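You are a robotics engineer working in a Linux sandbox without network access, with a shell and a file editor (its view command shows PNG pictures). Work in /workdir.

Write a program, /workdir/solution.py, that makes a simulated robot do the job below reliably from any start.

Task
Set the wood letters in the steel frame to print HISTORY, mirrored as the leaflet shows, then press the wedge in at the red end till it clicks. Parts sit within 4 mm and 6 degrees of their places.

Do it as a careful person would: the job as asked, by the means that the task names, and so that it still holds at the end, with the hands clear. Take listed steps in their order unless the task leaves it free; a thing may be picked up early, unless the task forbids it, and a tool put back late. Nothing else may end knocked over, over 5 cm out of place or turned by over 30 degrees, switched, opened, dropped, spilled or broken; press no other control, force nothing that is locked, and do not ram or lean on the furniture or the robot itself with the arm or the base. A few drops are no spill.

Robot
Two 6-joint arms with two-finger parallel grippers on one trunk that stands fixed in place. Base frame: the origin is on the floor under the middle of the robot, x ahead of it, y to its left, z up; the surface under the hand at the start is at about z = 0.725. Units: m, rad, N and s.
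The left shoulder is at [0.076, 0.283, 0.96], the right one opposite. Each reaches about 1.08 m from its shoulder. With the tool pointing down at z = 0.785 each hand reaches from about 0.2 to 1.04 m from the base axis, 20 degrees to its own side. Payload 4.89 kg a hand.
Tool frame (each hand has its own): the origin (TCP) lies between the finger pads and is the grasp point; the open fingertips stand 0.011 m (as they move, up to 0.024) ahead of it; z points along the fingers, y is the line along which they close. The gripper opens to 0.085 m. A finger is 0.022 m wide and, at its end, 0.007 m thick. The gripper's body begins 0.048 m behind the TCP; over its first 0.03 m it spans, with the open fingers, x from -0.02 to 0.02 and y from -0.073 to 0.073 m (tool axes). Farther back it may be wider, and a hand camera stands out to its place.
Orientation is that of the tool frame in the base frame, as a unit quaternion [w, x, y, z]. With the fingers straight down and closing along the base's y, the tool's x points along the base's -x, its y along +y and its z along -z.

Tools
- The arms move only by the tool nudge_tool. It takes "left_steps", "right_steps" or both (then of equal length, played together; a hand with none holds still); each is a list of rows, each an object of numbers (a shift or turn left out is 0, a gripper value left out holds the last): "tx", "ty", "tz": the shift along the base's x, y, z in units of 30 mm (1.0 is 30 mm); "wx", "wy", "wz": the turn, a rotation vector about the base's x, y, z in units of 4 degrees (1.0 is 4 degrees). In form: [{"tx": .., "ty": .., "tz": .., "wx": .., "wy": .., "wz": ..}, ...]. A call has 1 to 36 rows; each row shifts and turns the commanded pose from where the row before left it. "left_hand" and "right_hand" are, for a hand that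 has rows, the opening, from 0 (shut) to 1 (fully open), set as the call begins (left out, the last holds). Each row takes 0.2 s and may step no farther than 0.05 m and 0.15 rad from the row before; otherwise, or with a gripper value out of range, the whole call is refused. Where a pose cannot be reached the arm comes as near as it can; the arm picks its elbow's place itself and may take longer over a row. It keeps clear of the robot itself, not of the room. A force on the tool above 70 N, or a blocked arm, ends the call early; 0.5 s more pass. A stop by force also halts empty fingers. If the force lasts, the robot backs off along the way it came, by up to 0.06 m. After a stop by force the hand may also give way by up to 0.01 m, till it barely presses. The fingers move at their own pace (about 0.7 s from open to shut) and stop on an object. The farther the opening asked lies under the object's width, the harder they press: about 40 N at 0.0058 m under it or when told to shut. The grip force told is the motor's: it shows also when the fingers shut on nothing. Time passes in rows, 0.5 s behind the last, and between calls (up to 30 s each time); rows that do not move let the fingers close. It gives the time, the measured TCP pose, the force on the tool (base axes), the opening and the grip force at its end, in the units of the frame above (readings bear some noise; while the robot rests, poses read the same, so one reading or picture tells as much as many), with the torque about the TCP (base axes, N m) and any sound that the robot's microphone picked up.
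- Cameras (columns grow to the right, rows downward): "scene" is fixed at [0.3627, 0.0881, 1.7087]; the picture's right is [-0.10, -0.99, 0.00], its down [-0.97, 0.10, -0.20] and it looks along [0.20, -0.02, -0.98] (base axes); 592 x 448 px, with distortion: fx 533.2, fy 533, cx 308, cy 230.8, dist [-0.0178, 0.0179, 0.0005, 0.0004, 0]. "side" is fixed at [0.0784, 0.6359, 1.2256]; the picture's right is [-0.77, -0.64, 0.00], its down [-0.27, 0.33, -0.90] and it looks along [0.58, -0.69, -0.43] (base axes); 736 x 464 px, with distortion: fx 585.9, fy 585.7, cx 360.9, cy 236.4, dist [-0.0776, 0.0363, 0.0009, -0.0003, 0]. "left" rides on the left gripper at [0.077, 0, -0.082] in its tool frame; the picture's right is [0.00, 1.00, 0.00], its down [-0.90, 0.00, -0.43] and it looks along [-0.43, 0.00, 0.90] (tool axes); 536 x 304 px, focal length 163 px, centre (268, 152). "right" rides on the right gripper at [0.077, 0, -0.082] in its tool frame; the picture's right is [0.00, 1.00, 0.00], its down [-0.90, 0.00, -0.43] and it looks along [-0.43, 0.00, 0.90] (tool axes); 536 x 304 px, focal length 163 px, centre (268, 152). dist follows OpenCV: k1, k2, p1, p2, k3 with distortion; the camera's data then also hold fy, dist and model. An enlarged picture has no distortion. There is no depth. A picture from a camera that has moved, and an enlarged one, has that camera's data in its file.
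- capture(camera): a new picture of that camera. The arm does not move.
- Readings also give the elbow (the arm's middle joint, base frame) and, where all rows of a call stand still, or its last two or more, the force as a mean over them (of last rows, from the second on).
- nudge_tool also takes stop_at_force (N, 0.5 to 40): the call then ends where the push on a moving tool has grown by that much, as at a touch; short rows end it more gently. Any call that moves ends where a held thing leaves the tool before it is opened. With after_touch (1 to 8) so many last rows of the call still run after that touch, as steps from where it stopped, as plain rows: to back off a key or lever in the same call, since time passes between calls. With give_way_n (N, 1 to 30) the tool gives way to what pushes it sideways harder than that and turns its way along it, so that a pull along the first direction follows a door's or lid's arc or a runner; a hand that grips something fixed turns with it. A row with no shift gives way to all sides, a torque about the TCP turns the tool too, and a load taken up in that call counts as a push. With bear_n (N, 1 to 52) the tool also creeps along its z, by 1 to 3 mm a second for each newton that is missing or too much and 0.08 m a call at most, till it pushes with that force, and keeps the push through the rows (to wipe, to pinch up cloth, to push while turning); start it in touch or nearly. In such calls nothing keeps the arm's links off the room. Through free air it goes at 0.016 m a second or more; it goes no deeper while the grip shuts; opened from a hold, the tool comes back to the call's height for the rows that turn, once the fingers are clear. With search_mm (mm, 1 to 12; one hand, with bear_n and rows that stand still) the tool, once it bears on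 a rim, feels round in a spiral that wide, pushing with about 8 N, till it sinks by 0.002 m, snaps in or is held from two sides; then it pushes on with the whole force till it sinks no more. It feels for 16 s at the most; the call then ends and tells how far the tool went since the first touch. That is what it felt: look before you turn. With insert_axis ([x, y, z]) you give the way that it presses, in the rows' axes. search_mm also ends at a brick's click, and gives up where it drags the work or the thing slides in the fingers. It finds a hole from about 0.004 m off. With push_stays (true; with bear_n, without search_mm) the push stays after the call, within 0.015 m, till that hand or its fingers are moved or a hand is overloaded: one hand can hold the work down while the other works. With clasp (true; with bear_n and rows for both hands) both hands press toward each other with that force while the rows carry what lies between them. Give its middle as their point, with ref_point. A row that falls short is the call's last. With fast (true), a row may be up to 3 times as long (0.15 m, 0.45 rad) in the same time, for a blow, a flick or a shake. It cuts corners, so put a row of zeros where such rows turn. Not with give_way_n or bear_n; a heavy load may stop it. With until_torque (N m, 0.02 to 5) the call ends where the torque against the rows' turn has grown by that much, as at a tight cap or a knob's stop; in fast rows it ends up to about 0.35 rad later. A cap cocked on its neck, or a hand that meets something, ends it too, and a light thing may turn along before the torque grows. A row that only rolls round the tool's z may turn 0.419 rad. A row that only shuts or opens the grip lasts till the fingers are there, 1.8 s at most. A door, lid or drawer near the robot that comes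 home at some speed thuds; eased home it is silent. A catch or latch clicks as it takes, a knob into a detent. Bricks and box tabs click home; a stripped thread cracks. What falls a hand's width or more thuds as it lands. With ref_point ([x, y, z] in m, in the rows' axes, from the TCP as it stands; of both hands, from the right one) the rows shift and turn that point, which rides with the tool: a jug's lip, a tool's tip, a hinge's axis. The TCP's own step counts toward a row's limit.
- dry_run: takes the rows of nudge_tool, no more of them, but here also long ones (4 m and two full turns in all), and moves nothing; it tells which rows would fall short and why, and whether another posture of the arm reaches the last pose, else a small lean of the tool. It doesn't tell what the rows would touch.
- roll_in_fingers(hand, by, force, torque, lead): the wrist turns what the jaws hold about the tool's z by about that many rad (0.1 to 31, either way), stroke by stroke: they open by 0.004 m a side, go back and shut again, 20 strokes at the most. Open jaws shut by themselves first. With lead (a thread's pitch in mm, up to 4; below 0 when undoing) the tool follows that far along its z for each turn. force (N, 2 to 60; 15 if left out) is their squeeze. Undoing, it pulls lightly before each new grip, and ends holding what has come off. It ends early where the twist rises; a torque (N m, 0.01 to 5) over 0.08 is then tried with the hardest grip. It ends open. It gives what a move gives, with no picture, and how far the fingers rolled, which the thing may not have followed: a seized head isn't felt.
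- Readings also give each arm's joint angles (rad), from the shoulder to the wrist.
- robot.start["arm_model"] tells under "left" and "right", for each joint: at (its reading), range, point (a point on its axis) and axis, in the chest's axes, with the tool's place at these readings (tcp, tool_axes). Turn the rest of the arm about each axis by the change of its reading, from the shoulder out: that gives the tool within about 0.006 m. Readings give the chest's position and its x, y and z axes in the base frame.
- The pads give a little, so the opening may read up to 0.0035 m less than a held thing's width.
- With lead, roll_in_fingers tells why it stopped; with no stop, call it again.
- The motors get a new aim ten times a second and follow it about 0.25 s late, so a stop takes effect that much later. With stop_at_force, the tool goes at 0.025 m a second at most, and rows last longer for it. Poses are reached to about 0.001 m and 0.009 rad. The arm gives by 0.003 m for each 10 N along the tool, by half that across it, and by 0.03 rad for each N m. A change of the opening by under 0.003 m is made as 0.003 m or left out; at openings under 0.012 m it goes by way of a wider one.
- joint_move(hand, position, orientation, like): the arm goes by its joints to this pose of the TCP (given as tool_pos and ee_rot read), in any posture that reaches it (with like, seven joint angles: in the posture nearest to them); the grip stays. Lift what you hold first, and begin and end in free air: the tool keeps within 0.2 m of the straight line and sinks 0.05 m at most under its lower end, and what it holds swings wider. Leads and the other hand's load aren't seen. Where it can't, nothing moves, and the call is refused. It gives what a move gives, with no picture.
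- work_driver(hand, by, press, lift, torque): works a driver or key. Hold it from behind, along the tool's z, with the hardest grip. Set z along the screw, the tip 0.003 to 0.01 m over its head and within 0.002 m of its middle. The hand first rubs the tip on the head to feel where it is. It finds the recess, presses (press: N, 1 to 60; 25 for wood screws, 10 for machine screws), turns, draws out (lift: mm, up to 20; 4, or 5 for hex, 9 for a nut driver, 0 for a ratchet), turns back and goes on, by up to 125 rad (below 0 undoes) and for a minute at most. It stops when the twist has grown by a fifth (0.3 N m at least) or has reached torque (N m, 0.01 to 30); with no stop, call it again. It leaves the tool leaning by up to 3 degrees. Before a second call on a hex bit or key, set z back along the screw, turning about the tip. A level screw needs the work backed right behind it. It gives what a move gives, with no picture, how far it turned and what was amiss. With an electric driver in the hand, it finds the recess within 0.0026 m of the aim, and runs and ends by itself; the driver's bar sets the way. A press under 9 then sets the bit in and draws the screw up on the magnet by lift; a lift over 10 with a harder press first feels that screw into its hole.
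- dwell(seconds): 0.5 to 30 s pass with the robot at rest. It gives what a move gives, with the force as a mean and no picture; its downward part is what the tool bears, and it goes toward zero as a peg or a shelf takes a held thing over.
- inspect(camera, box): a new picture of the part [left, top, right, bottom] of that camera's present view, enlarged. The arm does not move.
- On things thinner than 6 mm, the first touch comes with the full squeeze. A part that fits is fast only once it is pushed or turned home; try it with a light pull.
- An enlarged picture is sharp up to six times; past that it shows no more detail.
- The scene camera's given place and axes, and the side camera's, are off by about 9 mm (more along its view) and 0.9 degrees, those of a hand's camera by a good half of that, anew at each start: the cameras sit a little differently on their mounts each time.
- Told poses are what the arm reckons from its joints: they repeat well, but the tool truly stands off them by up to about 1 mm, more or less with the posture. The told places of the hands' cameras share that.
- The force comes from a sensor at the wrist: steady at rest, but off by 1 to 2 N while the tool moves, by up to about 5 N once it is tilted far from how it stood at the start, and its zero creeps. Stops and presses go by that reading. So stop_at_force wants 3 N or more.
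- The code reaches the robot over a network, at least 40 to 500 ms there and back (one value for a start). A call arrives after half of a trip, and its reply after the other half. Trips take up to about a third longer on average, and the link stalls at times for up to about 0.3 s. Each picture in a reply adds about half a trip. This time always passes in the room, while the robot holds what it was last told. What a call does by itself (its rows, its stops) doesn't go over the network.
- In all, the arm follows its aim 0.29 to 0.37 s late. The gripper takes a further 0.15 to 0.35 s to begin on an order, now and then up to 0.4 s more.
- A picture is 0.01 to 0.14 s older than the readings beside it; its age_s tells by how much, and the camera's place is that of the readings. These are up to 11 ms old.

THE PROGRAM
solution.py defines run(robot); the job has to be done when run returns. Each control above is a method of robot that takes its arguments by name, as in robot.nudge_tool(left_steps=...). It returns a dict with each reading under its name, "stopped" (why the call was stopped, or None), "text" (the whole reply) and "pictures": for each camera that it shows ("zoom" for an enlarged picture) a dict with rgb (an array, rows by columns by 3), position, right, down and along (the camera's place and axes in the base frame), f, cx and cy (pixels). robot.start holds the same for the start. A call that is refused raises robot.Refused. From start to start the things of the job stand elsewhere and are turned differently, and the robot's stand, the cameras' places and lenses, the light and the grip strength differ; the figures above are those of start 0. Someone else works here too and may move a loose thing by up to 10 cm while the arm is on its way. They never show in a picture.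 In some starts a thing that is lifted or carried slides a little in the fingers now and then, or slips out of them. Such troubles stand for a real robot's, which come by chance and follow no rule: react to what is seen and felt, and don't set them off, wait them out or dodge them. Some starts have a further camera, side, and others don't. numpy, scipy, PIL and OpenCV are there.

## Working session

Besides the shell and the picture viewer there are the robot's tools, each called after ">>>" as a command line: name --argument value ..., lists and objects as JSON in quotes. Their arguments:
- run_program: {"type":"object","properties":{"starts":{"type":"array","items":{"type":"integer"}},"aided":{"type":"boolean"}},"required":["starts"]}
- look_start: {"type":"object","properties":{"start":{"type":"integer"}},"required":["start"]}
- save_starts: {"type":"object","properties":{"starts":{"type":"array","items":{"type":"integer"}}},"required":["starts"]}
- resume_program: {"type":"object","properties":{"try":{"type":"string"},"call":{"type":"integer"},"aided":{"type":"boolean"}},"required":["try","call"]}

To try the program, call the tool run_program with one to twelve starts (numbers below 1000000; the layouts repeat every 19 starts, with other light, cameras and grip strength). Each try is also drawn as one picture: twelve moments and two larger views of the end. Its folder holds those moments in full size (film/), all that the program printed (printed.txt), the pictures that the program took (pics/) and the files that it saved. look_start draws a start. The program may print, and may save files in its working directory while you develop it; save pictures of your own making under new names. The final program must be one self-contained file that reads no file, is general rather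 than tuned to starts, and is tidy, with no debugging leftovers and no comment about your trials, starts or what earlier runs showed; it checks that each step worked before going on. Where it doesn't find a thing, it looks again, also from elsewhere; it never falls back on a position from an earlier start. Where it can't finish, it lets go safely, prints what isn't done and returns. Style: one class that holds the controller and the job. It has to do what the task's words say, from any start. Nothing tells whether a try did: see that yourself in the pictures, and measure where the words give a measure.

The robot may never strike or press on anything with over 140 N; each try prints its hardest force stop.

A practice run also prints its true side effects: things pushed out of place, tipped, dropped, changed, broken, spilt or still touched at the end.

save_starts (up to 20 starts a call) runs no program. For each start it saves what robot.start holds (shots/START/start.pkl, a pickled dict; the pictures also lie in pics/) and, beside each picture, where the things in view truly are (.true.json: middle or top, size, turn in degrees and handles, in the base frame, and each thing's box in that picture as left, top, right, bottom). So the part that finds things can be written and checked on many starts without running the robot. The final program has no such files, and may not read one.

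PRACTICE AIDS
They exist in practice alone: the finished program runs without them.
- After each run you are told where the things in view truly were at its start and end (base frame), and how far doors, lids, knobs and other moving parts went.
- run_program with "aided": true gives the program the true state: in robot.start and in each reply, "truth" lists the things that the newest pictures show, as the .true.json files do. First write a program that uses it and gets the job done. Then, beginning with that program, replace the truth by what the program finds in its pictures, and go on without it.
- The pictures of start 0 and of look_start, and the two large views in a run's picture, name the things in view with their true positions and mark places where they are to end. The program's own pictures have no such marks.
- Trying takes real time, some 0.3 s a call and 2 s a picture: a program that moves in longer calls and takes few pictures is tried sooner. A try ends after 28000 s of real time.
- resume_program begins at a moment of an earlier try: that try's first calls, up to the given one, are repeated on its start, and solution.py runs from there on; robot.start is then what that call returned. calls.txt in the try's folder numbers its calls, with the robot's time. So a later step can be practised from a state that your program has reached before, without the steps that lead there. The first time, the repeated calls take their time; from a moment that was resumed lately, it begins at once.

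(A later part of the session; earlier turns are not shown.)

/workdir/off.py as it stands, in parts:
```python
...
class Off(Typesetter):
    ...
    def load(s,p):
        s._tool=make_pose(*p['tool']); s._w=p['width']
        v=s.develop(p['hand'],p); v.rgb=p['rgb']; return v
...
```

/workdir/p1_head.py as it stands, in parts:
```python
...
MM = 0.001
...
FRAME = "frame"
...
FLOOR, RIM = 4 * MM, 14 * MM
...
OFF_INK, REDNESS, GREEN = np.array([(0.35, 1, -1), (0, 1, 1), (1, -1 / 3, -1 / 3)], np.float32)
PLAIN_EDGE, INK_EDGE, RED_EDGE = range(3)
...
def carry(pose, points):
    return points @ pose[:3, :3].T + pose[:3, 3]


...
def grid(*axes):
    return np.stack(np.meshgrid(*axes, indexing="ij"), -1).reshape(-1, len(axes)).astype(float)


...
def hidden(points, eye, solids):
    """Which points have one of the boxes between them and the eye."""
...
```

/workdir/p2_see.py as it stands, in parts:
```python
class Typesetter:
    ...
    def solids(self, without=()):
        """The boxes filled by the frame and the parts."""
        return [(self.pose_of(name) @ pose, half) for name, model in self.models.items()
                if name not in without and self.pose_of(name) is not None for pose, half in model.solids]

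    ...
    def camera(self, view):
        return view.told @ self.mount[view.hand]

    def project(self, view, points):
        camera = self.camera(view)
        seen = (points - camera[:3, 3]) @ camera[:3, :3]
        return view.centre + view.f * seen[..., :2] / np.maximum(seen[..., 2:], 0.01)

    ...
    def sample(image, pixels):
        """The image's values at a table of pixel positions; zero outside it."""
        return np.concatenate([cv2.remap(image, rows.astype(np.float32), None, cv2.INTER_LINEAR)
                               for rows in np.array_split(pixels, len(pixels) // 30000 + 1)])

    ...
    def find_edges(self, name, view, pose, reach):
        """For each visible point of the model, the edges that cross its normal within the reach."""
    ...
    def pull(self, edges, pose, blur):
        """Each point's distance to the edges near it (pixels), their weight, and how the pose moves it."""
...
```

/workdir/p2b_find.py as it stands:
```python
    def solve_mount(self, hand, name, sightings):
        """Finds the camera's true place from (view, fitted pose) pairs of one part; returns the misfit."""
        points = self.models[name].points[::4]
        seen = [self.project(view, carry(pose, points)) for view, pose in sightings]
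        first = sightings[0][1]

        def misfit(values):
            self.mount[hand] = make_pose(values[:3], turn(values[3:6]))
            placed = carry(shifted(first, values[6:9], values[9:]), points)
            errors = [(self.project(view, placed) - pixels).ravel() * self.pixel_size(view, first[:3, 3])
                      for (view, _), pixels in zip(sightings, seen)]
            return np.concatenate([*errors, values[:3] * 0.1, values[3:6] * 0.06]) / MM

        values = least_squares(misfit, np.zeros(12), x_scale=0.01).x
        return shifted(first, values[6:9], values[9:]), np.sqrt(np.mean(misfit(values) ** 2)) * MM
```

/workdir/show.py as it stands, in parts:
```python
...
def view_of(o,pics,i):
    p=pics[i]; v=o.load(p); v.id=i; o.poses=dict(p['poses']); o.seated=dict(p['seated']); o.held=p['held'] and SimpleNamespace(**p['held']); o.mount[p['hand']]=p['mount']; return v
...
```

```bash
cd /workdir; sed -n 72,140p runs/021_start41/log.txt | cut -c1-200; echo ....; sed -n 351,400p runs/021_start41/log.txt | cut -c1-200
```

```text
    fit H v[16, 17, 28] 0.74 [520.1 180.  740.4] yaw 96.1 up [ 0.007 -0.008  1.   ]
  #66 t=153 l x12 {'stop_at_force': 8} -> [520.4, 179.8, 764.5] F[-0.7, -0.9, -0.5] w54.5 
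  #67 t=156 l x1 {'left_hand': 0.0} -> [520.3, 179.8, 764.8] F[-0.3, -0.3, -0.6] w40.0 
  #68 t=158 l x4 {} -> [520.4, 179.8, 815.8] F[-0.8, -0.4, -1.4] w40.0 
  #69 t=161 l x9 {} -> [506.8, -156.8, 815.1] F[-1.1, -0.3, -1.1] w40.0 
    search(0.1s) H v[29] 0.67 [ 506.7 -157.9  789.9] yaw -101.1 up [0.002 0.015 1.   ]
    grip change [-1.  -0.3  1.4] [ 0.   0.1 -0. ]
    fit frame v[29] 0.57 [537.1 -11.8 731.5] yaw -101.1 up [0.003 0.012 1.   ]
  #71 t=163 l x4 {} -> [519.3, -97.5, 803.2] F[-0.8, -0.4, -1.0] w40.0 
  #72 t=166 l x8 {'stop_at_force': 14} -> [520.0, -97.2, 772.6] F[-1.6, -0.7, 0.8] w40.0 
  #73 t=167 l x4 {'stop_at_force': 8} -> [519.8, -100.5, 772.5] F[0.1, -0.1, 0.7] w40.0 
  #74 t=170 l x1 {'left_hand': 0.553} -> [519.8, -100.5, 772.5] F[0.2, 0.2, 0.5] w46.7 
  #75 t=171 l x3 {} -> [519.3, -100.5, 814.6] F[-0.9, 0.5, -1.1] w46.7 
    search(0.0s) H v[30] 0.66 [ 519.7 -102.   743.7] yaw -100.7 up [-0.001  0.017  1.   ]
    seat H True [ 0.6  0.5 -2.3] [0.3 0.3 0.3]
PICK I right merit 4.1 opening 54 width 40 
  #77 t=176 l x16 {} -> [399.9, 479.9, 949.4] F[0.1, -0.9, -0.8] w46.7 
  #78 t=180 r x13 {'right_hand': 0.635} -> [518.5, -183.2, 815.1] F[0.1, -0.3, 0.4] w54.5 
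    fit I v[31] 0.84 [ 518.1 -179.5  741.5] yaw 90.0 up [0.008 0.002 1.   ]
    fit I v[24, 31] 0.80 [ 518.1 -179.9  742.2] yaw 90.1 up [0.008 0.001 1.   ]
  #80 t=184 r x11 {'stop_at_force': 8} -> [518.0, -184.8, 767.1] F[0.1, 0.0, 0.7] w54.5 
  #81 t=186 r x1 {'right_hand': 0.0} -> [517.9, -184.8, 767.2] F[-1.1, -0.4, 5.2] w40.0 
  #82 t=188 r x4 {} -> [518.0, -184.2, 814.9] F[-0.2, 0.0, 0.1] w40.0 
  #83 t=194 r x24 {} -> [513.5, -126.6, 814.6] F[0.2, -0.5, 0.2] w40.0 
    search(0.1s) I v[32] 0.66 [ 511.9 -132.7  788.2] yaw -101.0 up [-0.031  0.006  1.   ]
    grip change [-2.1 -0.6  2.6] [-0.   2.1  0. ]
    fit frame v[32] 0.59 [536.9 -11.8 731.5] yaw -100.8 up [0.003 0.012 1.   ]
    search(0.0s) H v[32] 0.76 [ 519.9 -101.6  745.4] yaw -100.6 up [-0.003  0.03   1.   ]
    seat H True [ 0.1  0.2 -0.6] [1.  0.4 0.1]
SUM JOLT I after -0.005 -0.03 3
  #85 t=196 r x2 {} -> [523.7, -98.3, 803.8] F[0.2, -0.8, 0.3] w40.0 
  #86 t=198 r x8 {'stop_at_force': 14} -> [524.3, -98.0, 794.0] F[0.3, -0.7, 1.8] w40.0 stopped in row 6 (right hand): the force on the tool changed by as much as was asked; the 
  #87 t=200 r x3 {} -> [516.3, -157.8, 814.5] F[0.0, 0.0, 0.2] w40.0 
    search(0.1s) I v[33] 0.64 [ 515.4 -165.5  788.5] yaw -97.5 up [0.009 0.011 1.   ]
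    grip change [-0.6  0.4 -0.1] [ 0.  -0.3 -0. ]
    fit frame v[33] 0.22 [530.5 -41.2 731.5] yaw -99.6 up [0.003 0.012 1.   ]
    search(0.0s) H v[33] 0.16 [ 519.1 -130.2  745.9] yaw -99.9 up [-0.084  0.054  0.995]
    seat H False [-1.5 -1.  -0.1] [ 2.5  4.9 -2.5]
Trying again: the frame or the letters in it are not where they were.
  #89 t=203 r x11 {} -> [532.0, -40.7, 815.3] F[0.3, -0.7, 0.2] w40.0 
  #91 t=209 r x19 {} -> [531.5, -40.7, 815.0] F[-0.1, -0.4, 0.0] w40.0 
    search(0.6s) frame v[34, 35] 0.49 [534.3 -25.5 732. ] yaw -101.2 up [0.001 0.006 1.   ]
  #93 t=215 r x19 {} -> [516.7, -115.2, 826.3] F[0.3, 0.1, 0.3] w40.0 
    fit frame v[36] 0.57 [534.5 -25.6 732. ] yaw -101.2 up [0.001 0.006 1.   ]
    search(0.0s) H v[36] 0.24 [ 518.5 -108.3  745.6] yaw -101.1 up [-0.074  0.001  0.997]
    seat H False [-7.   0.4 -0.7] [-0.3  4.3  0.1]
Trying again: H is not seen in its place.
  #95 t=217 r x6 {} -> [529.0, -29.9, 1009.7] F[0.2, -0.3, -0.5] w40.0 
  #97 t=220 r x7 {} -> [413.0, -63.3, 786.9] F[0.1, -0.2, 0.5] w40.0 
  #98 t=224 r x15 {'stop_at_force': 4} -> [413.4, -63.2, 760.8] F[0.1, -0.5, 0.7] w40.0 stopped in row 13 (right hand): the force on the tool changed by as much as was asked; the
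  #99 t=226 r x1 {'right_hand': 0.612} -> [413.4, -63.2, 760.8] F[0.0, -0.5, 0.8] w51.5 
  #100 t=227 r x4 {} -> [412.1, -64.1, 815.0] F[-0.1, -0.3, -0.3] w51.5 
  #101 t=229 r x1 {'right_hand': 1.0} -> [419.8, -60.0, 815.1] F[-0.3, -0.6, 0.2] w85.1 
    search(0.3s) I v[38] 0.80 [418.4 -60.3 735.3] yaw 29.8 up [0.011 0.001 1.   ]
  #103 t=232 r x3 {'right_hand': 1.0} -> [517.3, -115.7, 826.0] F[-0.8, -0.1, 0.2] w85.1 
    search(0.3s) H v[39] 0.76 [ 520.3 -100.7  745.2] yaw -101.0 up [-0.015  0.003  1.   ]
PICK H right merit -0.3 opening 54 width 40 
  #105 t=235 r x8 {'right_hand': 0.635} -> [520.3, -101.9, 814.9] F[-0.1, -0.8, 0.6] w54.5 
    fit H v[40] 0.64 [ 519.9 -101.4  745.8] yaw -101.2 up [0.013 0.006 1.   ]
    fit H v[39, 40] 0.72 [ 520.  -100.9  745.6] yaw -101.0 up [-0.007 -0.002  1.   ]
  #107 t=239 r x10 {'stop_at_force': 8} -> [520.3, -101.3, 772.2] F[0.2, -0.6, 1.0] w54.5 
  #108 t=241 r x1 {'right_hand': 0.0} -> [519.9, -101.3, 772.3] F[0.2, -0.8, 1.6] w40.0 
  #109 t=242 r x3 {} -> [519.7, -101.4, 815.1] F[0.1, -0.5, -0.2] w40.0 
  #110 t=248 r x22 {} -> [505.0, -171.8, 814.6] F[0.4, -0.1, 0.1] w40.0 
    search(0.1s) H v[41] 0.70 [ 504.5 -172.5  788.1] yaw -101.2 up [-0.021  0.006  1.   ]
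    grip change [-0.8 -0.5  0.7] [0.  1.2 0. ]
    fit frame v[41] 0.22 [534.5 -26.  732. ] yaw -101.0 up [0.001 0.006 1.   ]
Trying again: the frame or the letters in it are not where they were.
  #112 t=252 r x12 {} -> [533.4, -24.8, 814.7] F[0.0, -0.5, 0.4] w40.0 
....
SUM JOLT Rbefore 0.008 0.029 5
  #256 t=561 l x5 {} -> [550.1, 63.5, 814.9] F[-0.6, -0.2, -0.8] w40.0 
    search(0.1s) R v[79] 0.62 [550.4  64.8 790.3] yaw -96.2 up [ 0.025 -0.004  1.   ]
    grip change [-1.3 -0.3  0.8] [ 0.   1.5 -0. ]
    fit frame v[79] 0.24 [545.5  17.2 730.8] yaw -97.4 up [-0.  0.  1.]
    search(0.0s) O v[79] 0.25 [545.4  30.1 750.4] yaw -100.7 up [ 0.025 -0.097  0.995]
    seat O False [-1.1 -1.4  5.4] [-5.6 -1.2 -4.9]
Trying again: the frame or the letters in it are not where they were.
  #258 t=565 l x11 {} -> [545.6, 16.4, 814.8] F[-0.6, 0.4, -0.6] w40.0 
  #260 t=570 l x19 {} -> [545.9, 16.8, 814.9] F[-0.2, 0.0, -0.2] w40.0 
    search(0.5s) frame v[80, 81] 0.46 [539.8   1.9 730.6] yaw -101.1 up [ 0.013 -0.012  1.   ]
  #262 t=576 l x18 {} -> [527.9, -62.9, 826.1] F[0.1, -0.5, 0.0] w40.0 
    fit frame v[82] 0.56 [539.8   1.9 730.6] yaw -101.3 up [ 0.013 -0.012  1.   ]
    search(0.0s) H v[82] 0.24 [522.7 -94.3 741.4] yaw -100.4 up [-0.097  0.028  0.995]
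    seat H False [ 6.5  2.  -4.7] [2.3 6.3 0.9]
Trying again: H is not seen in its place.
  #264 t=579 l x6 {} -> [530.4, 30.1, 1009.9] F[-0.5, -0.3, -0.5] w40.0 
  #266 t=582 l x8 {} -> [418.6, -58.6, 785.4] F[-0.7, -0.3, -0.1] w40.0 
  #267 t=586 l x15 {'stop_at_force': 4} -> [419.0, -59.1, 758.7] F[-0.2, 0.2, 0.3] w40.0 stopped in row 14 (left hand): the force on the tool changed by as much as was asked; the 
  #268 t=587 l x1 {'left_hand': 0.612} -> [418.9, -59.1, 758.7] F[-0.3, 0.6, 0.4] w51.5 
  #269 t=589 l x4 {} -> [417.6, -57.8, 815.3] F[0.1, 0.3, -1.3] w51.5 
  #270 t=593 l x14 {} -> [399.6, 479.9, 949.3] F[-1.0, -0.9, -0.6] w51.5 
  #271 t=596 r x12 {'right_hand': 1.0} -> [419.8, -59.2, 814.9] F[-0.2, -0.6, 1.0] w85.1 
    search(0.3s) R v[84] 0.82 [420.3 -59.  735.1] yaw 150.3 up [ 0.001 -0.007  1.   ]
  #273 t=599 r x3 {'right_hand': 1.0} -> [521.5, -86.7, 826.4] F[-0.4, 0.0, 0.7] w85.1 
    search(0.2s) H v[85] 0.83 [ 519.7 -100.8  745.6] yaw -100.8 up [-0.004 -0.003  1.   ]
    implausible H
IDENTIFY ['H'] [522. -87. 746.]
  #275 t=604 r x15 {'right_hand': 1.0} -> [522.0, -86.8, 826.6] F[0.0, -0.3, 0.9] w85.1 
  #277 t=608 r x15 {'right_hand': 1.0} -> [521.8, -86.7, 826.7] F[0.1, 0.0, 0.9] w85.1 
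  #279 t=613 r x15 {'right_hand': 1.0} -> [521.8, -86.7, 826.8] F[0.5, -0.1, 0.6] w85.1 
    search(1.2s) H v[86, 87, 88] 0.36 [ 518.9 -104.4  753. ] yaw -100.7 up [0.194 0.014 0.981]
    search(1.6s) H v[86, 87, 88] 0.38 [ 519.8 -104.8  757.7] yaw -153.8 up [ 0.987 -0.129 -0.095]
    search(3.2s) H v[86, 87, 88] 0.36 [ 518.9 -104.4  753. ] yaw -100.7 up [0.194 0.014 0.981]
    search(5.3s) H v[86, 87, 88] 0.38 [ 519.8 -104.8  757.7] yaw -153.8 up [ 0.987 -0.129 -0.095]
    search(3.3s) H v[86, 87, 88] 0.36 [ 518.9 -104.4  753. ] yaw -100.7 up [0.194 0.014 0.981]
    search(5.9s) H v[86, 87, 88] 0.38 [ 519.8 -104.8  757.7] yaw -153.8 up [ 0.987 -0.129 -0.095]
  #281 t=638 r x13 {'right_hand': 1.0} -> [640.3, -179.0, 1009.9] F[0.0, -0.4, 0.6] w85.1 
  #283 t=641 r x10 {} -> [400.0, -479.0, 950.0] F[0.0, 0.1, 0.7] w85.1 
  #284 t=644 l x10 {'left_hand': 1.0} -> [639.4, 179.6, 1009.2] F[-1.1, 0.1, -0.8] w85.1 
  #286 t=649 l x6 {'left_hand': 1.0} -> [518.3, 108.3, 820.9] F[0.3, 0.1, -0.7] w85.1 
    search(0.3s) H v[91] 0.24 [518.9  95.8 735.8] yaw 168.5 up [0.178 0.005 0.984]
IDENTIFY ['H'] [718. 368. 741.]
  #288 t=658 l x19 {'left_hand': 1.0} -> [717.9, 368.6, 821.1] F[-0.5, -0.1, 0.1] w85.1 
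  #290 t=662 l x15 {'left_hand': 1.0} -> [718.0, 368.5, 821.1] F[-0.8, -0.9, -1.3] w85.1 
  #292 t=667 l x15 {'left_hand': 1.0} -> [704.5, 359.7, 823.7] F[-0.5, -0.1, -0.6] w85.1 
    search(1.8s) H v[92, 93, 94] 0.19 [717.7 374.3 750.8] yaw 86.5 up [ 0.092 -0.018  0.996]
    search(2.5s) H v[92, 93, 94] 0.29 [717.4 374.4 736.5] yaw -94.0 up [-0.017  0.047 -0.999]
    search(5.3s) H v[92, 93, 94] 0.19 [682.2 374.  744.9] yaw 87.0 up [ 0.062 -0.034  0.998]
    search(8.5s) H v[92, 93, 94] 0.28 [717.5 386.5 744.3] yaw -88.0 up [ 0.962 -0.029  0.272]
```

```bash
cd /workdir; cat show.py off.py tr.py ed.py; ls runs/021_start41 | head -20
```

```text
# show.py run ids...: draws the logged fits on the dev pictures
import sys
from off import *
def load_run(run):
    import glob
    pics,log,furn=pickle.load(open(glob.glob(f'runs/{run}*/dev.pkl')[0],'rb')); return pics,log,furn
def view_of(o,pics,i):
    p=pics[i]; v=o.load(p); v.id=i; o.poses=dict(p['poses']); o.seated=dict(p['seated']); o.held=p['held'] and SimpleNamespace(**p['held']); o.mount[p['hand']]=p['mount']; return v
if __name__=='__main__':
    pics,log,furn=load_run(sys.argv[1]); o=Off(); ims=[]
    for i in map(int,sys.argv[2:]):
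        v=view_of(o,pics,i); L=[l for l in log if i in l[1] and l[1][-1]<=i+2]
        if L: o.mount=L[-1][4]
        im=o.draw(v,list({l[0]:l[2] for l in L}.items()),1.2); cv2.putText(im,str(i),(5,20),0,.7,(0,255,255),2); ims.append(im)
    mont(ims,'/tmp/a.png',min(len(ims),2),640)
import pickle, numpy as np, cv2, time
from types import SimpleNamespace
src=''.join(open(f).read() for f in ['p1_head.py','p2_see.py'])
import os
for f in ['p2b_find.py','p2c_study.py','p2d_survey.py','p3_move.py','p4_job.py','p5_run.py']:
    if os.path.exists(f): src+=open(f).read()
exec(src)
from mont import mont
class Off(Typesetter):
    def __init__(s):
        s._tool=None
        super().__init__(SimpleNamespace(start=pickle.load(open('shots/0/start.pkl','rb'))))
    def tool(s,hand):
        if s._tool is not None: return s._tool
        q=s.reading[hand+'_ee_rot']; return make_pose(s.reading[hand+'_tool_pos'],Rotation.from_quat([*q[1:],q[0]]).as_matrix())
    def opening(s,hand): return s._w
    def load(s,p):
        s._tool=make_pose(*p['tool']); s._w=p['width']
        v=s.develop(p['hand'],p); v.rgb=p['rgb']; return v
    def draw(s,view,items,k=1):
        im=cv2.resize(view.rgb[:,:,::-1],None,fx=k,fy=k,interpolation=cv2.INTER_CUBIC)
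        for name,pose in items:
            e=s.find_edges(name,view,pose,1e-3)
            if e is None: continue
            w=s.pull(e,pose,0.3e-3)[1]
            for (u,v),ww in zip(e.pixels,w): cv2.circle(im,(int(((u+.5)*k-.5)*16),int(((v+.5)*k-.5)*16)),16,(0,255,0) if ww>0.4 else (0,0,255),-1,cv2.LINE_AA,4)
        return im
def desc(p):
    return f"{np.round(p[:3,3]*1000,1)} yaw {np.degrees(np.arctan2(p[1,0],p[0,0])):.1f} up {np.round(p[2,:3],3)}"
def tname(n): return {'wedge':'red locking wedge','frame':'steel type frame'}.get(n,'wood letter '+n.lower())
import json,glob
def truth(k):
    T={}
    for f in glob.glob(f'shots/{k%19}/pics/*.true.json'):
        for t in json.load(open(f))['things']: T.setdefault(t['name'],t)
    return T
def sub(f,a,b,n=1):
    s=open(f).read(); assert s.count(a)>=1,(f,a); assert n!=1 or s.count(a)==1,(f,a,s.count(a)); open(f,'w').write(s.replace(a,b))
calls.txt
dev.pkl
film
film.png
log.txt
pics
printed.txt
solution.py
```

```bash
cd /workdir; sed -n 138,180p runs/021_start47/log.txt | cut -c1-200; echo ....; sed -n 390,475p runs/021_start47/log.txt | cut -c1-200
```

```text
  #115 t=291 r x3 {} -> [552.4, -64.8, 802.6] F[-0.1, 0.6, -1.5] w40.1 
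  #116 t=293 r x8 {'stop_at_force': 14} -> [551.8, -64.9, 772.1] F[0.7, 0.4, -1.2] w40.1 
  #117 t=295 r x4 {'stop_at_force': 8} -> [552.2, -68.4, 772.2] F[0.5, 0.9, -1.2] w40.1 
  #118 t=296 r x1 {'right_hand': 0.553} -> [552.2, -68.3, 772.2] F[0.5, 1.0, -1.1] w46.7 
  #119 t=297 r x3 {} -> [552.3, -67.3, 815.8] F[0.4, 1.1, -0.8] w46.7 
    search(0.0s) I v[45] 0.74 [552.5 -73.1 744.4] yaw -90.3 up [0.012 0.021 1.   ]
    seat I True [-0.5  0.6 -1.3] [ 0.7 -0.6 -0.6]
PICK S right merit 1.9 opening 46 width 40 
  #121 t=303 r x22 {'right_hand': 0.541} -> [600.2, -247.9, 815.4] F[1.0, 1.3, -1.3] w46.7 
    fit S v[46] 0.82 [ 599.6 -249.5  740. ] yaw 85.6 up [0.006 0.02  1.   ]
    fit S v[9, 10, 46] 0.77 [ 599.7 -250.1  740.9] yaw 85.6 up [0.004 0.015 1.   ]
  #123 t=306 r x12 {'stop_at_force': 8} -> [599.5, -248.9, 765.1] F[0.5, 0.7, -0.9] w46.7 
  #124 t=308 r x1 {'right_hand': 0.0} -> [599.4, -248.8, 765.1] F[0.4, -0.1, 1.8] w40.1 
  #125 t=309 r x4 {} -> [598.9, -248.8, 814.5] F[0.1, 0.3, -1.2] w40.1 
  #126 t=311 r x6 {} -> [551.0, -44.9, 814.3] F[0.5, 0.1, -1.8] w40.1 
    search(0.1s) S v[47] 0.69 [550.9 -45.4 789.8] yaw -89.6 up [0.016 0.004 1.   ]
    grip change [-0.4  0.2  0.7] [ 0.  1. -0.]
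    fit frame v[47] 0.55 [551.8  -7.7 731.3] yaw -89.6 up [0.002 0.009 1.   ]
    search(0.0s) I v[47] 0.71 [553.2 -72.5 744.6] yaw -92.1 up [-0.037  0.083  0.996]
    seat I False [-1.2  1.1 -1.1] [ 4.3  2.1 -2.6]
Trying again: the frame or the letters in it are not where they were.
  #128 t=314 r x11 {} -> [550.7, -8.2, 814.4] F[0.3, 1.2, -1.4] w40.1 
  #130 t=319 r x19 {} -> [550.7, -8.3, 814.3] F[-0.1, 1.1, -1.5] w40.1 
    search(0.5s) frame v[48, 49] 0.57 [551.8  -8.  731.6] yaw -90.0 up [-0.     0.003  1.   ]
  #132 t=324 r x19 {} -> [550.8, -86.4, 825.8] F[0.5, 1.1, -1.8] w40.1 
    fit frame v[50] 0.59 [551.9  -8.  731.6] yaw -90.2 up [-0.     0.003  1.   ]
    search(0.0s) H v[50] 0.66 [552.  -99.3 743.9] yaw -90.1 up [-0.012 -0.002  1.   ]
    seat H True [ 0.   0.4 -1.9] [-0.3  0.7  0.1]
    search(0.0s) I v[50] 0.68 [553.8 -72.7 741.9] yaw -90.8 up [0.014 0.013 1.   ]
    seat I True [-1.5  2.1 -3.9] [ 0.6 -0.8 -0.6]
  #134 t=326 r x5 {} -> [529.6, -29.8, 1010.2] F[0.1, 0.8, -1.9] w40.1 
  #136 t=328 r x7 {} -> [419.4, -90.2, 785.6] F[0.9, 1.1, -1.7] w40.1 
  #137 t=331 r x15 {'stop_at_force': 4} -> [419.8, -90.2, 759.4] F[1.0, 1.7, 0.4] w40.1 stopped in row 13 (right hand): the force on the tool changed by as much as was asked; the
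  #138 t=333 r x1 {'right_hand': 0.612} -> [419.8, -90.2, 759.4] F[0.3, 1.7, -0.5] w51.7 
  #139 t=334 r x4 {} -> [419.3, -90.2, 815.5] F[0.3, 0.7, -1.8] w51.7 
  #140 t=336 r x1 {'right_hand': 1.0} -> [419.3, -90.0, 814.4] F[1.1, 1.0, -0.9] w85.1 
    search(0.3s) S v[52] 0.79 [418.7 -89.8 733.7] yaw -149.8 up [-0.009 -0.005  1.   ]
PICK S right merit 4.3 opening 54 width 40 
  #142 t=338 r x1 {'right_hand': 0.635} -> [417.0, -90.5, 814.6] F[1.1, 1.0, -1.3] w54.3 
    fit S v[53] 0.79 [418.5 -90.1 734.2] yaw -149.7 up [-0.007 -0.006  1.   ]
    fit S v[52, 53] 0.79 [418.6 -89.9 733.9] yaw -149.8 up [-0.008 -0.006  1.   ]
  #144 t=341 r x13 {'stop_at_force': 8} -> [417.6, -91.1, 757.4] F[0.2, 1.4, -0.4] w54.3 
  #145 t=343 r x1 {'right_hand': 0.0} -> [417.6, -91.1, 757.5] F[0.1, 1.5, -0.4] w40.1 
....
  #276 t=563 r x17 {} -> [551.9, 38.1, 814.5] F[0.3, 0.2, -1.1] w40.1 
    search(0.1s) wedge v[91] 0.67 [551.5  34.1 789. ] yaw -90.2 up [-0.015  0.006  1.   ]
    grip change [-1.  -0.5  1.7] [-0.   0.7  0. ]
    fit frame v[91] 0.56 [552.1  -7.9 731. ] yaw -90.2 up [-0.003  0.     1.   ]
    search(0.0s) Y v[91] 0.75 [552.2  65.3 744.4] yaw -89.6 up [-0.051  0.011  0.999]
    seat Y True [-1.1 -0.2 -1. ] [0.6 2.7 0.5]
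SUM JOLT wedge after -0.047 -0.037 9
  #278 t=565 r x4 {} -> [491.2, 54.9, 802.9] F[0.1, 0.7, -1.9] w40.1 
  #279 t=567 r x8 {'stop_at_force': 14} -> [491.4, 55.6, 772.3] F[0.9, 0.8, -1.6] w40.1 
  #280 t=568 r x1 {'stop_at_force': 8} -> [491.4, 55.6, 772.5] F[0.9, 0.8, -1.6] w40.1 
  #281 t=570 r x1 {'right_hand': 0.553} -> [491.2, 56.8, 772.3] F[1.1, -0.5, -0.5] w46.7 
  #282 t=571 r x3 {} -> [491.2, 56.8, 815.7] F[0.9, 0.0, -1.7] w46.7 
    search(0.0s) wedge v[92] 0.64 [491.4  55.1 745.4] yaw -82.0 up [-0.003  0.     1.   ]
    seat wedge True [-4.1  0.9 -0.1] [ 0.  -0.  -0.4]
SUM JOLT press -0.008 -0.013 1
  #284 t=575 r x15 {} -> [399.4, -480.6, 950.0] F[0.4, 0.4, -1.2] w46.7 
  #285 t=578 l x12 {'left_hand': 0.0} -> [481.3, 37.7, 814.5] F[0.4, 1.3, 0.6] w0.0 
    fit frame v[93] 0.18 [497.5 -56.4 731. ] yaw -81.0 up [-0.003  0.     1.   ]
Trying again: the frame is not where it was.
  #287 t=581 l x12 {} -> [400.2, 479.0, 950.3] F[1.0, 0.7, 0.7] w0.0 
  #288 t=584 r x12 {'right_hand': 1.0} -> [496.1, -57.7, 814.8] F[0.6, 0.5, -0.8] w85.1 
  #290 t=589 r x19 {'right_hand': 1.0} -> [496.8, -57.9, 815.1] F[-0.2, 0.4, -1.4] w85.1 
    search(0.6s) frame v[94, 95] 0.28 [495.1 -68.2 728.5] yaw -90.9 up [0.034 0.162 0.986]
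  #292 t=594 r x20 {'right_hand': 1.0} -> [638.4, -180.2, 1009.2] F[-0.6, 0.9, -1.3] w85.1 
  #294 t=597 r x10 {} -> [398.6, -480.0, 949.0] F[0.5, 0.9, -0.6] w85.1 
  #295 t=600 l x10 {'left_hand': 1.0} -> [640.0, 180.0, 1010.4] F[0.8, 1.5, 0.3] w85.1 
  #297 t=606 l x10 {} -> [400.4, 480.4, 950.7] F[0.5, 0.6, 0.9] w85.1 
  #298 t=610 r x13 {'right_hand': 1.0} -> [547.7, -7.7, 814.3] F[0.8, 0.7, -0.2] w85.1 
  #300 t=614 r x19 {'right_hand': 1.0} -> [548.0, -7.9, 814.3] F[0.0, 0.5, -0.8] w85.1 
    search(0.6s) frame v[98, 99] 0.63 [552.1  -8.5 731.9] yaw -90.1 up [-0.004 -0.     1.   ]
  #302 t=620 r x19 {'right_hand': 1.0} -> [552.0, -76.6, 826.0] F[1.0, 1.1, -1.8] w85.1 
    fit frame v[100] 0.61 [551.7  -8.5 731.9] yaw -90.1 up [-0.004 -0.     1.   ]
    search(0.0s) H v[100] 0.71 [551.9 -99.6 743.7] yaw -90.2 up [-0.009 -0.001  1.   ]
    seat H True [-0.3  0.4 -2. ] [-0.1  0.3 -0. ]
    search(0.0s) I v[100] 0.74 [554.2 -73.4 741.6] yaw -90.3 up [0.005 0.041 0.999]
    seat I True [-0.9  2.6 -4.2] [ 2.3 -0.6 -0.1]
    search(0.0s) S v[100] 0.70 [552.6 -51.9 743.1] yaw -89.8 up [-0.008  0.006  1.   ]
    seat S True [-0.7  1.  -2.8] [0.4 0.2 0.4]
  #304 t=621 r x2 {'right_hand': 1.0} -> [551.5, 2.6, 825.6] F[0.7, 0.5, -1.2] w85.1 
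    fit frame v[101] 0.71 [551.6  -8.5 731.9] yaw -90.1 up [-0.004 -0.     1.   ]
    search(0.0s) T v[101] 0.72 [553.8 -28.3 741.2] yaw -89.8 up [-0.016  0.04   0.999]
    seat T True [ 0.8  2.2 -4.9] [2.3 0.7 0.3]
    search(0.0s) O v[101] 0.74 [551.8   2.3 744.3] yaw -89.7 up [-0.003  0.001  1.   ]
    seat O True [ 0.   0.2 -1.9] [ 0.  -0.1  0.3]
    search(0.0s) R v[101] 0.75 [552.2  34.7 743.7] yaw -90.3 up [-0.002  0.003  1.   ]
    seat R True [-0.4  0.6 -2.6] [ 0.2 -0.2 -0.2]
  #306 t=622 r x2 {'right_hand': 1.0} -> [551.2, 76.9, 826.1] F[1.0, -0.2, -0.5] w85.1 
    fit frame v[102] 0.70 [551.2  -7.8 731.9] yaw -90.2 up [-0.004 -0.     1.   ]
    search(0.0s) Y v[102] 0.70 [553.   64.5 743.3] yaw -89.8 up [-0.005  0.008  1.   ]
    seat Y True [-0.7  1.6 -3.2] [0.5 0.  0.4]
    search(0.0s) wedge v[102] 0.34 [551.3  89.1 747. ] yaw -90.3 up [-0.004 -0.     1.   ]
    seat wedge False [ 0.4 -0.2  0.4] [ 0.   0.  -0.2]
Trying again: wedge is not seen in its place.
IDENTIFY ['wedge'] [552.  90. 747.]
  #308 t=626 r x15 {} -> [399.9, -480.4, 949.4] F[0.8, 1.4, -1.8] w85.1 
  #309 t=630 l x15 {'left_hand': 1.0} -> [551.7, 89.7, 827.1] F[0.4, 1.8, 0.5] w85.1 
  #311 t=634 l x15 {'left_hand': 1.0} -> [552.3, 89.3, 827.6] F[0.9, 1.3, 0.4] w85.1 
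  #313 t=638 l x15 {'left_hand': 1.0} -> [552.2, 89.3, 827.5] F[0.6, 1.5, 0.5] w85.1 
    search(2.0s) wedge v[103, 104, 105] 0.00 [551.3  89.4 739.6] yaw -92.6 up [0.127 0.069 0.99 ]
    search(2.8s) wedge v[103, 104, 105] 0.35 [551.8  93.2 752. ] yaw -14.8 up [ 0.997 -0.077  0.023]
    search(2.5s) wedge v[103, 104, 105] 0.00 [550.   92.7 738.6] yaw 87.7 up [0.089 0.238 0.967]
    search(5.9s) wedge v[103, 104, 105] 0.35 [551.8  93.2 752. ] yaw -14.8 up [ 0.997 -0.077  0.023]
    search(2.7s) wedge v[103, 104, 105] 0.30 [552.3  91.5 742.7] yaw 92.6 up [-0.081 -0.568  0.819]
    search(6.8s) wedge v[103, 104, 105] 0.35 [551.8  93.2 752. ] yaw -14.8 up [ 0.997 -0.077  0.023]
  #315 t=664 l x18 {'left_hand': 1.0} -> [640.5, 179.0, 1011.6] F[0.1, 1.2, -0.5] w85.1 
  #317 t=667 l x10 {} -> [399.7, 479.5, 950.6] F[1.1, 1.0, 0.7] w85.1 
  #318 t=670 r x10 {'right_hand': 1.0} -> [639.9, -179.5, 1008.7] F[0.7, 0.4, -1.6] w85.1 
IDENTIFY ['wedge'] [489.  54. 741.]
  #320 t=675 r x10 {} -> [400.1, -480.0, 949.0] F[0.8, 1.0, -1.0] w85.1 
  #321 t=679 l x14 {'left_hand': 1.0} -> [489.4, 53.3, 821.9] F[0.7, 1.8, 0.8] w85.1 
  #323 t=682 l x15 {'left_hand': 1.0} -> [489.8, 53.4, 822.2] F[0.9, 1.4, 0.9] w85.1 
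  #325 t=686 l x15 {'left_hand': 1.0} -> [489.8, 53.3, 822.3] F[0.5, 1.6, 0.8] w85.1 
    search(1.3s) wedge v[108, 109, 110] 0.67 [491.9  53.7 741.1] yaw -81.8 up [-0.01   0.017  1.   ]
    search(2.6s) wedge v[108, 109, 110] 0.49 [492.1  53.3 747.5] yaw 98.1 up [ 0.072  0.007 -0.997]
  #327 t=695 l x20 {} -> [399.6, 479.7, 950.2] F[1.1, 1.1, 0.7] w85.1 
  #328 t=698 r x12 {'right_hand': 1.0} -> [551.3, -73.7, 825.7] F[1.0, -0.6, -1.2] w85.1 
    fit frame v[111] 0.55 [552.1  -7.8 731.9] yaw -90.1 up [-0.004 -0.     1.   ]
    search(0.0s) H v[111] 0.70 [552.4 -99.8 743.8] yaw -90.1 up [-0.008  0.006  1.   ]
    seat H True [ 0.7  0.4 -1.9] [0.4 0.2 0. ]
    search(0.0s) I v[111] 0.70 [554.9 -73.7 741.3] yaw -90.2 up [0.013 0.049 0.999]
    seat I True [-0.8  2.9 -4.5] [ 2.8 -1.  -0.1]
    search(0.0s) S v[111] 0.69 [552.4 -52.4 744.2] yaw -89.3 up [ 0.002 -0.004  1.   ]
    seat S True [-0.5  0.3 -1.7] [-0.2 -0.4  0.8]
  #330 t=700 r x2 {'right_hand': 1.0} -> [551.8, 3.3, 825.6] F[0.3, 0.5, -0.9] w85.1 
    fit frame v[112] 0.73 [551.4  -7.8 731.9] yaw -90.0 up [-0.004 -0.     1.   ]
    search(0.0s) T v[112] 0.72 [553.4 -27.7 741.5] yaw -89.7 up [-0.017  0.037  0.999]
```

```bash
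cd /workdir; cat > f1.py <<'E'
from show import *
import glob,sys
def stripe(o,view,frame):
    points = carry(frame, grid((-118, -115.5, -113), (-31, -27, 27, 31), [RIM/MM]) * MM)
    pixels=o.project(view,points)
    shown=np.all((pixels > 0) & (pixels < view.size - 1), 1)&~hidden(points,o.camera(view)[:3,3],view.fingers+o.solids((FRAME,)))
    return o.sample(view.colour,pixels[None])[0][shown]@REDNESS
o=Off()
for d in sorted(glob.glob('runs/01[1-9]_*/dev.pkl')+glob.glob('runs/02*/dev.pkl')):
    try: pics,log,furn=pickle.load(open(d,'rb'))
    except Exception as e: continue
    out=[]
    for name,ids,pose,score,mount in log:
        if name!=FRAME or score<.33: continue
        for i in ids:
            v=view_of(o,pics,i); o.mount=mount
            r=stripe(o,v,pose)
            if len(r): out.append(f"{'*' if len(ids)>1 else ''}{i}:{len(r)}/{np.percentile(r,25):.2f}")
    print(d[5:-8],' '.join(out))
E
python f1.py
```

```text
011_start19 *14:12/0.45 *15:12/0.73 68:12/0.69 *69:12/0.46 *70:11/0.72 76:12/0.27 79:12/0.54 80:9/0.23 85:12/0.31
012_start21 *14:12/0.89 *15:12/0.81 48:12/0.88 52:9/0.88 58:12/0.89 59:9/0.88 62:12/0.92
012_start26 *14:12/0.30 *15:6/0.62 42:9/0.35 49:12/0.35 51:7/0.43 53:8/0.45 56:12/0.37
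012_start36 *14:12/0.69 *15:6/1.05
012_start37 *31:12/0.93 *32:12/0.91 58:11/0.81 65:12/0.85 67:6/0.90 68:3/0.87 70:8/0.86 76:12/0.87 83:12/0.86 90:12/0.86 97:12/0.85 102:8/0.80 108:12/0.87 109:9/0.81 115:12/0.87 116:9/0.80 122:12/0.86 123:10/0.81 129:12/0.86 130:10/0.81 133:12/0.85
016_start40 
016_start49 
016_start55 
016_start56 
017_start59 *15:12/0.84 *16:11/0.77 58:12/0.84 62:6/0.87 65:12/0.86
017_start68 *14:12/0.81 *15:6/0.57 40:2/0.62 47:12/0.99 49:9/0.70 51:8/1.05 54:12/0.99
017_start74 *14:12/0.71 *15:6/0.93
017_start75 *14:12/0.83 *15:12/0.81 48:8/0.76 55:12/0.77 62:12/0.77 69:12/0.76 73:6/0.73 76:12/0.75
018_start42 *19:12/0.87 *20:6/0.77 *68:12/0.85 *69:6/0.78 77:12/0.79 88:12/0.94 96:12/0.94 100:9/0.95 103:12/0.91
018_start46 *14:12/0.63 *15:6/0.84 46:7/0.45 53:12/0.80 61:12/0.78 65:9/0.86 68:12/0.84
018_start51 *14:12/0.81 *15:11/0.86 *84:12/0.82 *85:12/0.83 *100:12/0.82 *101:12/0.83 111:12/0.80 115:6/0.77 118:12/0.79
018_start93 *14:12/0.67 *15:6/0.86 60:12/0.83 69:12/0.51 72:12/0.62 86:12/0.49 87:6/0.74 94:12/0.47
020_start51 *18:12/0.81 *19:11/0.87 *28:12/0.81 *29:11/0.86 *30:12/0.82 *31:12/0.83
020_start68 *18:12/0.78 *19:6/0.60 *28:12/0.62 *29:6/0.62 *30:12/0.78 *31:6/0.59
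021_start41 *18:12/0.37 *19:6/0.86 *34:12/0.03 *35:6/0.08 *42:12/0.37 *43:6/0.80 *67:12/0.36 *68:11/0.84 *80:12/-0.24 *81:12/-0.23
021_start45 *18:12/0.24 *19:6/0.71 *39:12/0.03 *40:6/0.07
021_start47 *20:12/0.70 *21:6/0.76 *48:12/0.71 *49:6/0.78 *62:12/0.70 *63:9/0.78 *75:12/0.68 *76:6/0.77 89:12/0.51 *98:12/0.70 *99:6/0.78 102:12/0.45 113:12/0.50 121:12/0.51 125:6/0.64 128:12/0.46
```

```bash
cd /workdir; cat > f1.py <<'E'
from show import *
import glob,sys
def stripe(o,view,frame):
    e=o.find_edges(FRAME,view,frame,1.5*MM)
    if e is None: return []
    w=o.pull(e,frame,0.5*MM)[1]
    return w[(e.kind==RED_EDGE)&(np.abs(e.points[:,1])<33*MM)]
o=Off()
for d in sorted(glob.glob('runs/01[1-9]_*/dev.pkl')+glob.glob('runs/02*/dev.pkl')):
    try: pics,log,furn=pickle.load(open(d,'rb'))
    except Exception as e: continue
    out=[]
    for name,ids,pose,score,mount in log:
        if name!=FRAME or score<.33: continue
        for i in ids:
            v=view_of(o,pics,i); o.mount=mount
            r=stripe(o,v,pose)
            if len(r): out.append(f"{'*' if len(ids)>1 else ''}{i}:{len(r)}/{r.mean():.2f}")
    if out: print(d[5:-8],' '.join(out))
E
python f1.py
```

```text
011_start19 *14:88/0.91 *15:85/0.68 62:20/0.96 64:20/0.00 65:20/0.33 66:20/0.00 67:20/0.05 68:88/0.61 *69:88/0.69 *70:85/0.43 72:20/0.00 76:68/0.88 79:68/0.93 80:65/0.86 85:68/0.89
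012_start21 *14:87/0.72 *15:85/0.86 44:20/0.00 48:69/0.94 50:20/0.98 52:61/0.97 57:1/0.00 58:69/0.95 59:65/0.97 62:68/0.97
012_start26 *14:88/0.78 *15:35/0.90 36:20/0.93 42:36/0.93 48:1/0.07 49:88/0.80 51:40/0.87 53:64/0.84 56:68/0.86
012_start36 *14:87/0.89 *15:39/0.61
012_start37 *31:88/0.82 *32:87/0.90 58:65/0.90 61:20/0.96 65:68/0.92 67:40/0.92 68:9/0.92 70:64/0.66 76:68/0.94 82:1/0.00 83:88/0.83 89:1/0.02 90:88/0.83 96:1/0.00 97:88/0.83 99:20/0.97 100:20/0.97 102:64/0.96 107:1/0.10 108:68/0.94 109:64/0.95 114:1/0.11 115:69/0.93 116:64/0.96 121:1/0.01 122:69/0.93 123:64/0.95 128:1/0.03 129:69/0.93 130:64/0.95 133:68/0.95
017_start59 *15:87/0.71 *16:84/0.81 54:20/0.00 58:68/0.94 60:20/0.99 62:57/0.95 64:1/0.00 65:88/0.89
017_start68 *14:87/0.93 *15:34/0.87 31:20/0.93 34:20/0.95 40:36/0.88 46:1/0.00 47:72/0.96 49:40/0.90 51:65/0.95 54:88/0.94
017_start74 *14:88/0.94 *15:39/0.78
017_start75 *14:88/0.79 *15:86/0.83 48:35/0.93 54:1/0.00 55:72/0.90 61:1/0.00 62:72/0.91 68:1/0.00 69:72/0.91 71:20/0.95 73:65/0.95 75:1/0.00 76:88/0.84
018_start42 *19:87/0.95 *20:39/0.81 67:20/0.93 *68:88/0.94 *69:65/0.91 74:20/0.94 77:68/0.88 84:20/0.39 87:1/0.00 88:71/0.96 95:1/0.00 96:88/0.95 98:20/0.98 100:65/0.93 102:1/0.00 103:88/0.90
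018_start46 *14:88/0.90 *15:34/0.86 37:20/0.89 46:34/0.91 49:20/0.29 53:70/0.95 60:1/0.00 61:71/0.95 63:20/0.96 65:66/0.94 67:1/0.00 68:88/0.87
018_start51 *14:88/0.87 *15:85/0.83 83:20/0.83 *84:88/0.68 *85:86/0.59 *100:87/0.63 *101:85/0.59 103:17/0.97 110:1/0.01 111:88/0.82 113:20/0.96 115:65/0.94 117:1/0.00 118:88/0.86
018_start93 *14:87/0.84 *15:42/0.78 54:20/0.90 60:67/0.92 63:20/0.00 69:71/0.90 71:20/0.97 72:88/0.71 85:1/0.00 86:80/0.81 87:62/0.88 93:1/0.00 94:88/0.86
020_start51 *18:88/0.79 *19:84/0.86 *28:88/0.81 *29:83/0.88 *30:88/0.67 *31:85/0.79
020_start68 *18:88/0.85 *19:33/0.82 *28:87/0.91 *29:46/0.85 *30:88/0.88 *31:39/0.80
021_start41 *18:88/0.86 *19:34/0.46 *34:88/0.27 *35:73/0.19 *42:88/0.84 *43:63/0.17 62:20/0.01 *67:88/0.82 *68:85/0.58 73:20/0.94 *80:88/0.09 *81:88/0.05
021_start45 *18:87/0.70 *19:37/0.83 *39:88/0.32 *40:74/0.02
021_start47 *20:87/0.65 *21:43/0.47 47:20/0.51 *48:88/0.60 *49:75/0.65 57:20/0.05 *62:88/0.79 *63:81/0.70 68:20/0.08 *75:87/0.82 *76:73/0.67 85:20/0.97 89:69/0.92 91:20/0.21 *98:45/0.32 *99:23/0.74 102:68/0.90 113:69/0.91 121:69/0.91 123:20/0.40 125:64/0.81 128:68/0.89
```

```bash
cd /workdir; cat > f1.py <<'E'
from show import *
import glob,sys
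def stripe(o,view,frame):
    points = carry(frame, grid((-118, -113, -105), (-31, -27, 27, 31), [RIM/MM]) * MM)
    pixels=o.project(view,points)
    shown=np.all((pixels > 0) & (pixels < view.size - 1), 1)&~hidden(points,o.camera(view)[:3,3],view.fingers+o.solids((FRAME,)))
    r=(o.sample(view.colour,pixels[None])[0]@REDNESS).reshape(3,-1)
    return (r[:2].min(0)-r[2])[shown.reshape(3,-1).all(0)]
o=Off()
for d in sorted(glob.glob('runs/01[1-9]_*/dev.pkl')+glob.glob('runs/02*/dev.pkl')):
    try: pics,log,furn=pickle.load(open(d,'rb'))
    except Exception as e: continue
    out=[]
    for name,ids,pose,score,mount in log:
        if name!=FRAME or score<.33: continue
        for i in ids:
            v=view_of(o,pics,i); o.mount=mount
            r=stripe(o,v,pose)
            if len(r): out.append(f"{'*' if len(ids)>1 else ''}{i}:{len(r)}/{np.median(r):.2f}")
    if out: print(d[5:-8],' '.join(out))
E
python f1.py; python show.py 021_start41 42 43 34 35
```

```text
011_start19 *14:4/0.55 *15:4/0.75 68:4/0.73 *69:4/0.57 *70:3/0.74 76:4/0.38 79:4/0.64 80:2/0.53 85:4/0.41
012_start21 *14:4/0.84 *15:4/0.79 48:4/0.86 52:2/0.80 58:3/0.81 59:2/0.81 62:4/0.88
012_start26 *14:4/0.31 *15:2/0.61 49:4/0.39 51:2/0.54 53:2/0.47 56:4/0.40
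012_start36 *14:4/0.73 *15:2/0.94
012_start37 *31:4/0.88 *32:4/0.87 65:4/0.83 67:2/0.84 68:1/0.83 70:2/0.77 76:2/0.81 83:4/0.83 90:4/0.83 97:4/0.83 102:2/0.75 108:4/0.82 109:2/0.77 115:4/0.83 116:2/0.75 122:4/0.83 123:2/0.74 129:4/0.81 130:2/0.76 133:4/0.80
017_start59 *15:4/0.83 *16:3/0.77 58:4/0.86 62:2/0.80 65:4/0.86
017_start68 *14:4/0.77 *15:2/0.53 47:4/0.95 49:3/0.65 51:2/0.95 54:3/0.90
017_start74 *14:4/0.74 *15:2/0.92
017_start75 *14:4/0.78 *15:4/0.77 55:4/0.74 62:4/0.73 69:4/0.73 73:2/0.69 76:4/0.72
018_start42 *19:4/0.81 *20:2/0.67 *68:4/0.79 *69:2/0.69 77:4/0.69 88:4/0.86 96:4/0.88 100:2/0.78 103:4/0.80
018_start46 *14:4/0.61 *15:2/0.83 53:4/0.80 61:4/0.79 65:2/0.84 68:4/0.82
018_start51 *14:4/0.80 *15:3/0.86 *84:4/0.83 *85:4/0.83 *100:4/0.83 *101:4/0.84 111:4/0.81 115:2/0.75 118:4/0.78
018_start93 *14:4/0.69 *15:2/0.80 69:4/0.60 72:4/0.70 86:3/0.65 87:2/0.64 94:4/0.54
020_start51 *18:4/0.80 *19:3/0.88 *28:4/0.80 *29:3/0.88 *30:4/0.83 *31:4/0.84
020_start68 *18:4/0.72 *19:2/0.57 *28:4/0.63 *29:2/0.59 *30:4/0.75 *31:2/0.56
021_start41 *18:4/0.52 *19:2/0.76 *34:4/0.00 *35:2/-0.01 *42:4/0.53 *43:2/0.68 *67:4/0.53 *68:3/0.78 *80:4/-0.73 *81:4/-1.05
021_start45 *18:4/0.30 *19:2/0.67 *39:4/-0.00 *40:2/0.00
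021_start47 *20:4/0.67 *21:2/0.69 *48:4/0.67 *49:2/0.72 *62:4/0.69 *63:3/0.73 *75:4/0.67 *76:2/0.72 89:4/0.58 *98:4/0.67 *99:2/0.74 102:4/0.53 113:4/0.58 121:4/0.58 125:2/0.59 128:4/0.52
```

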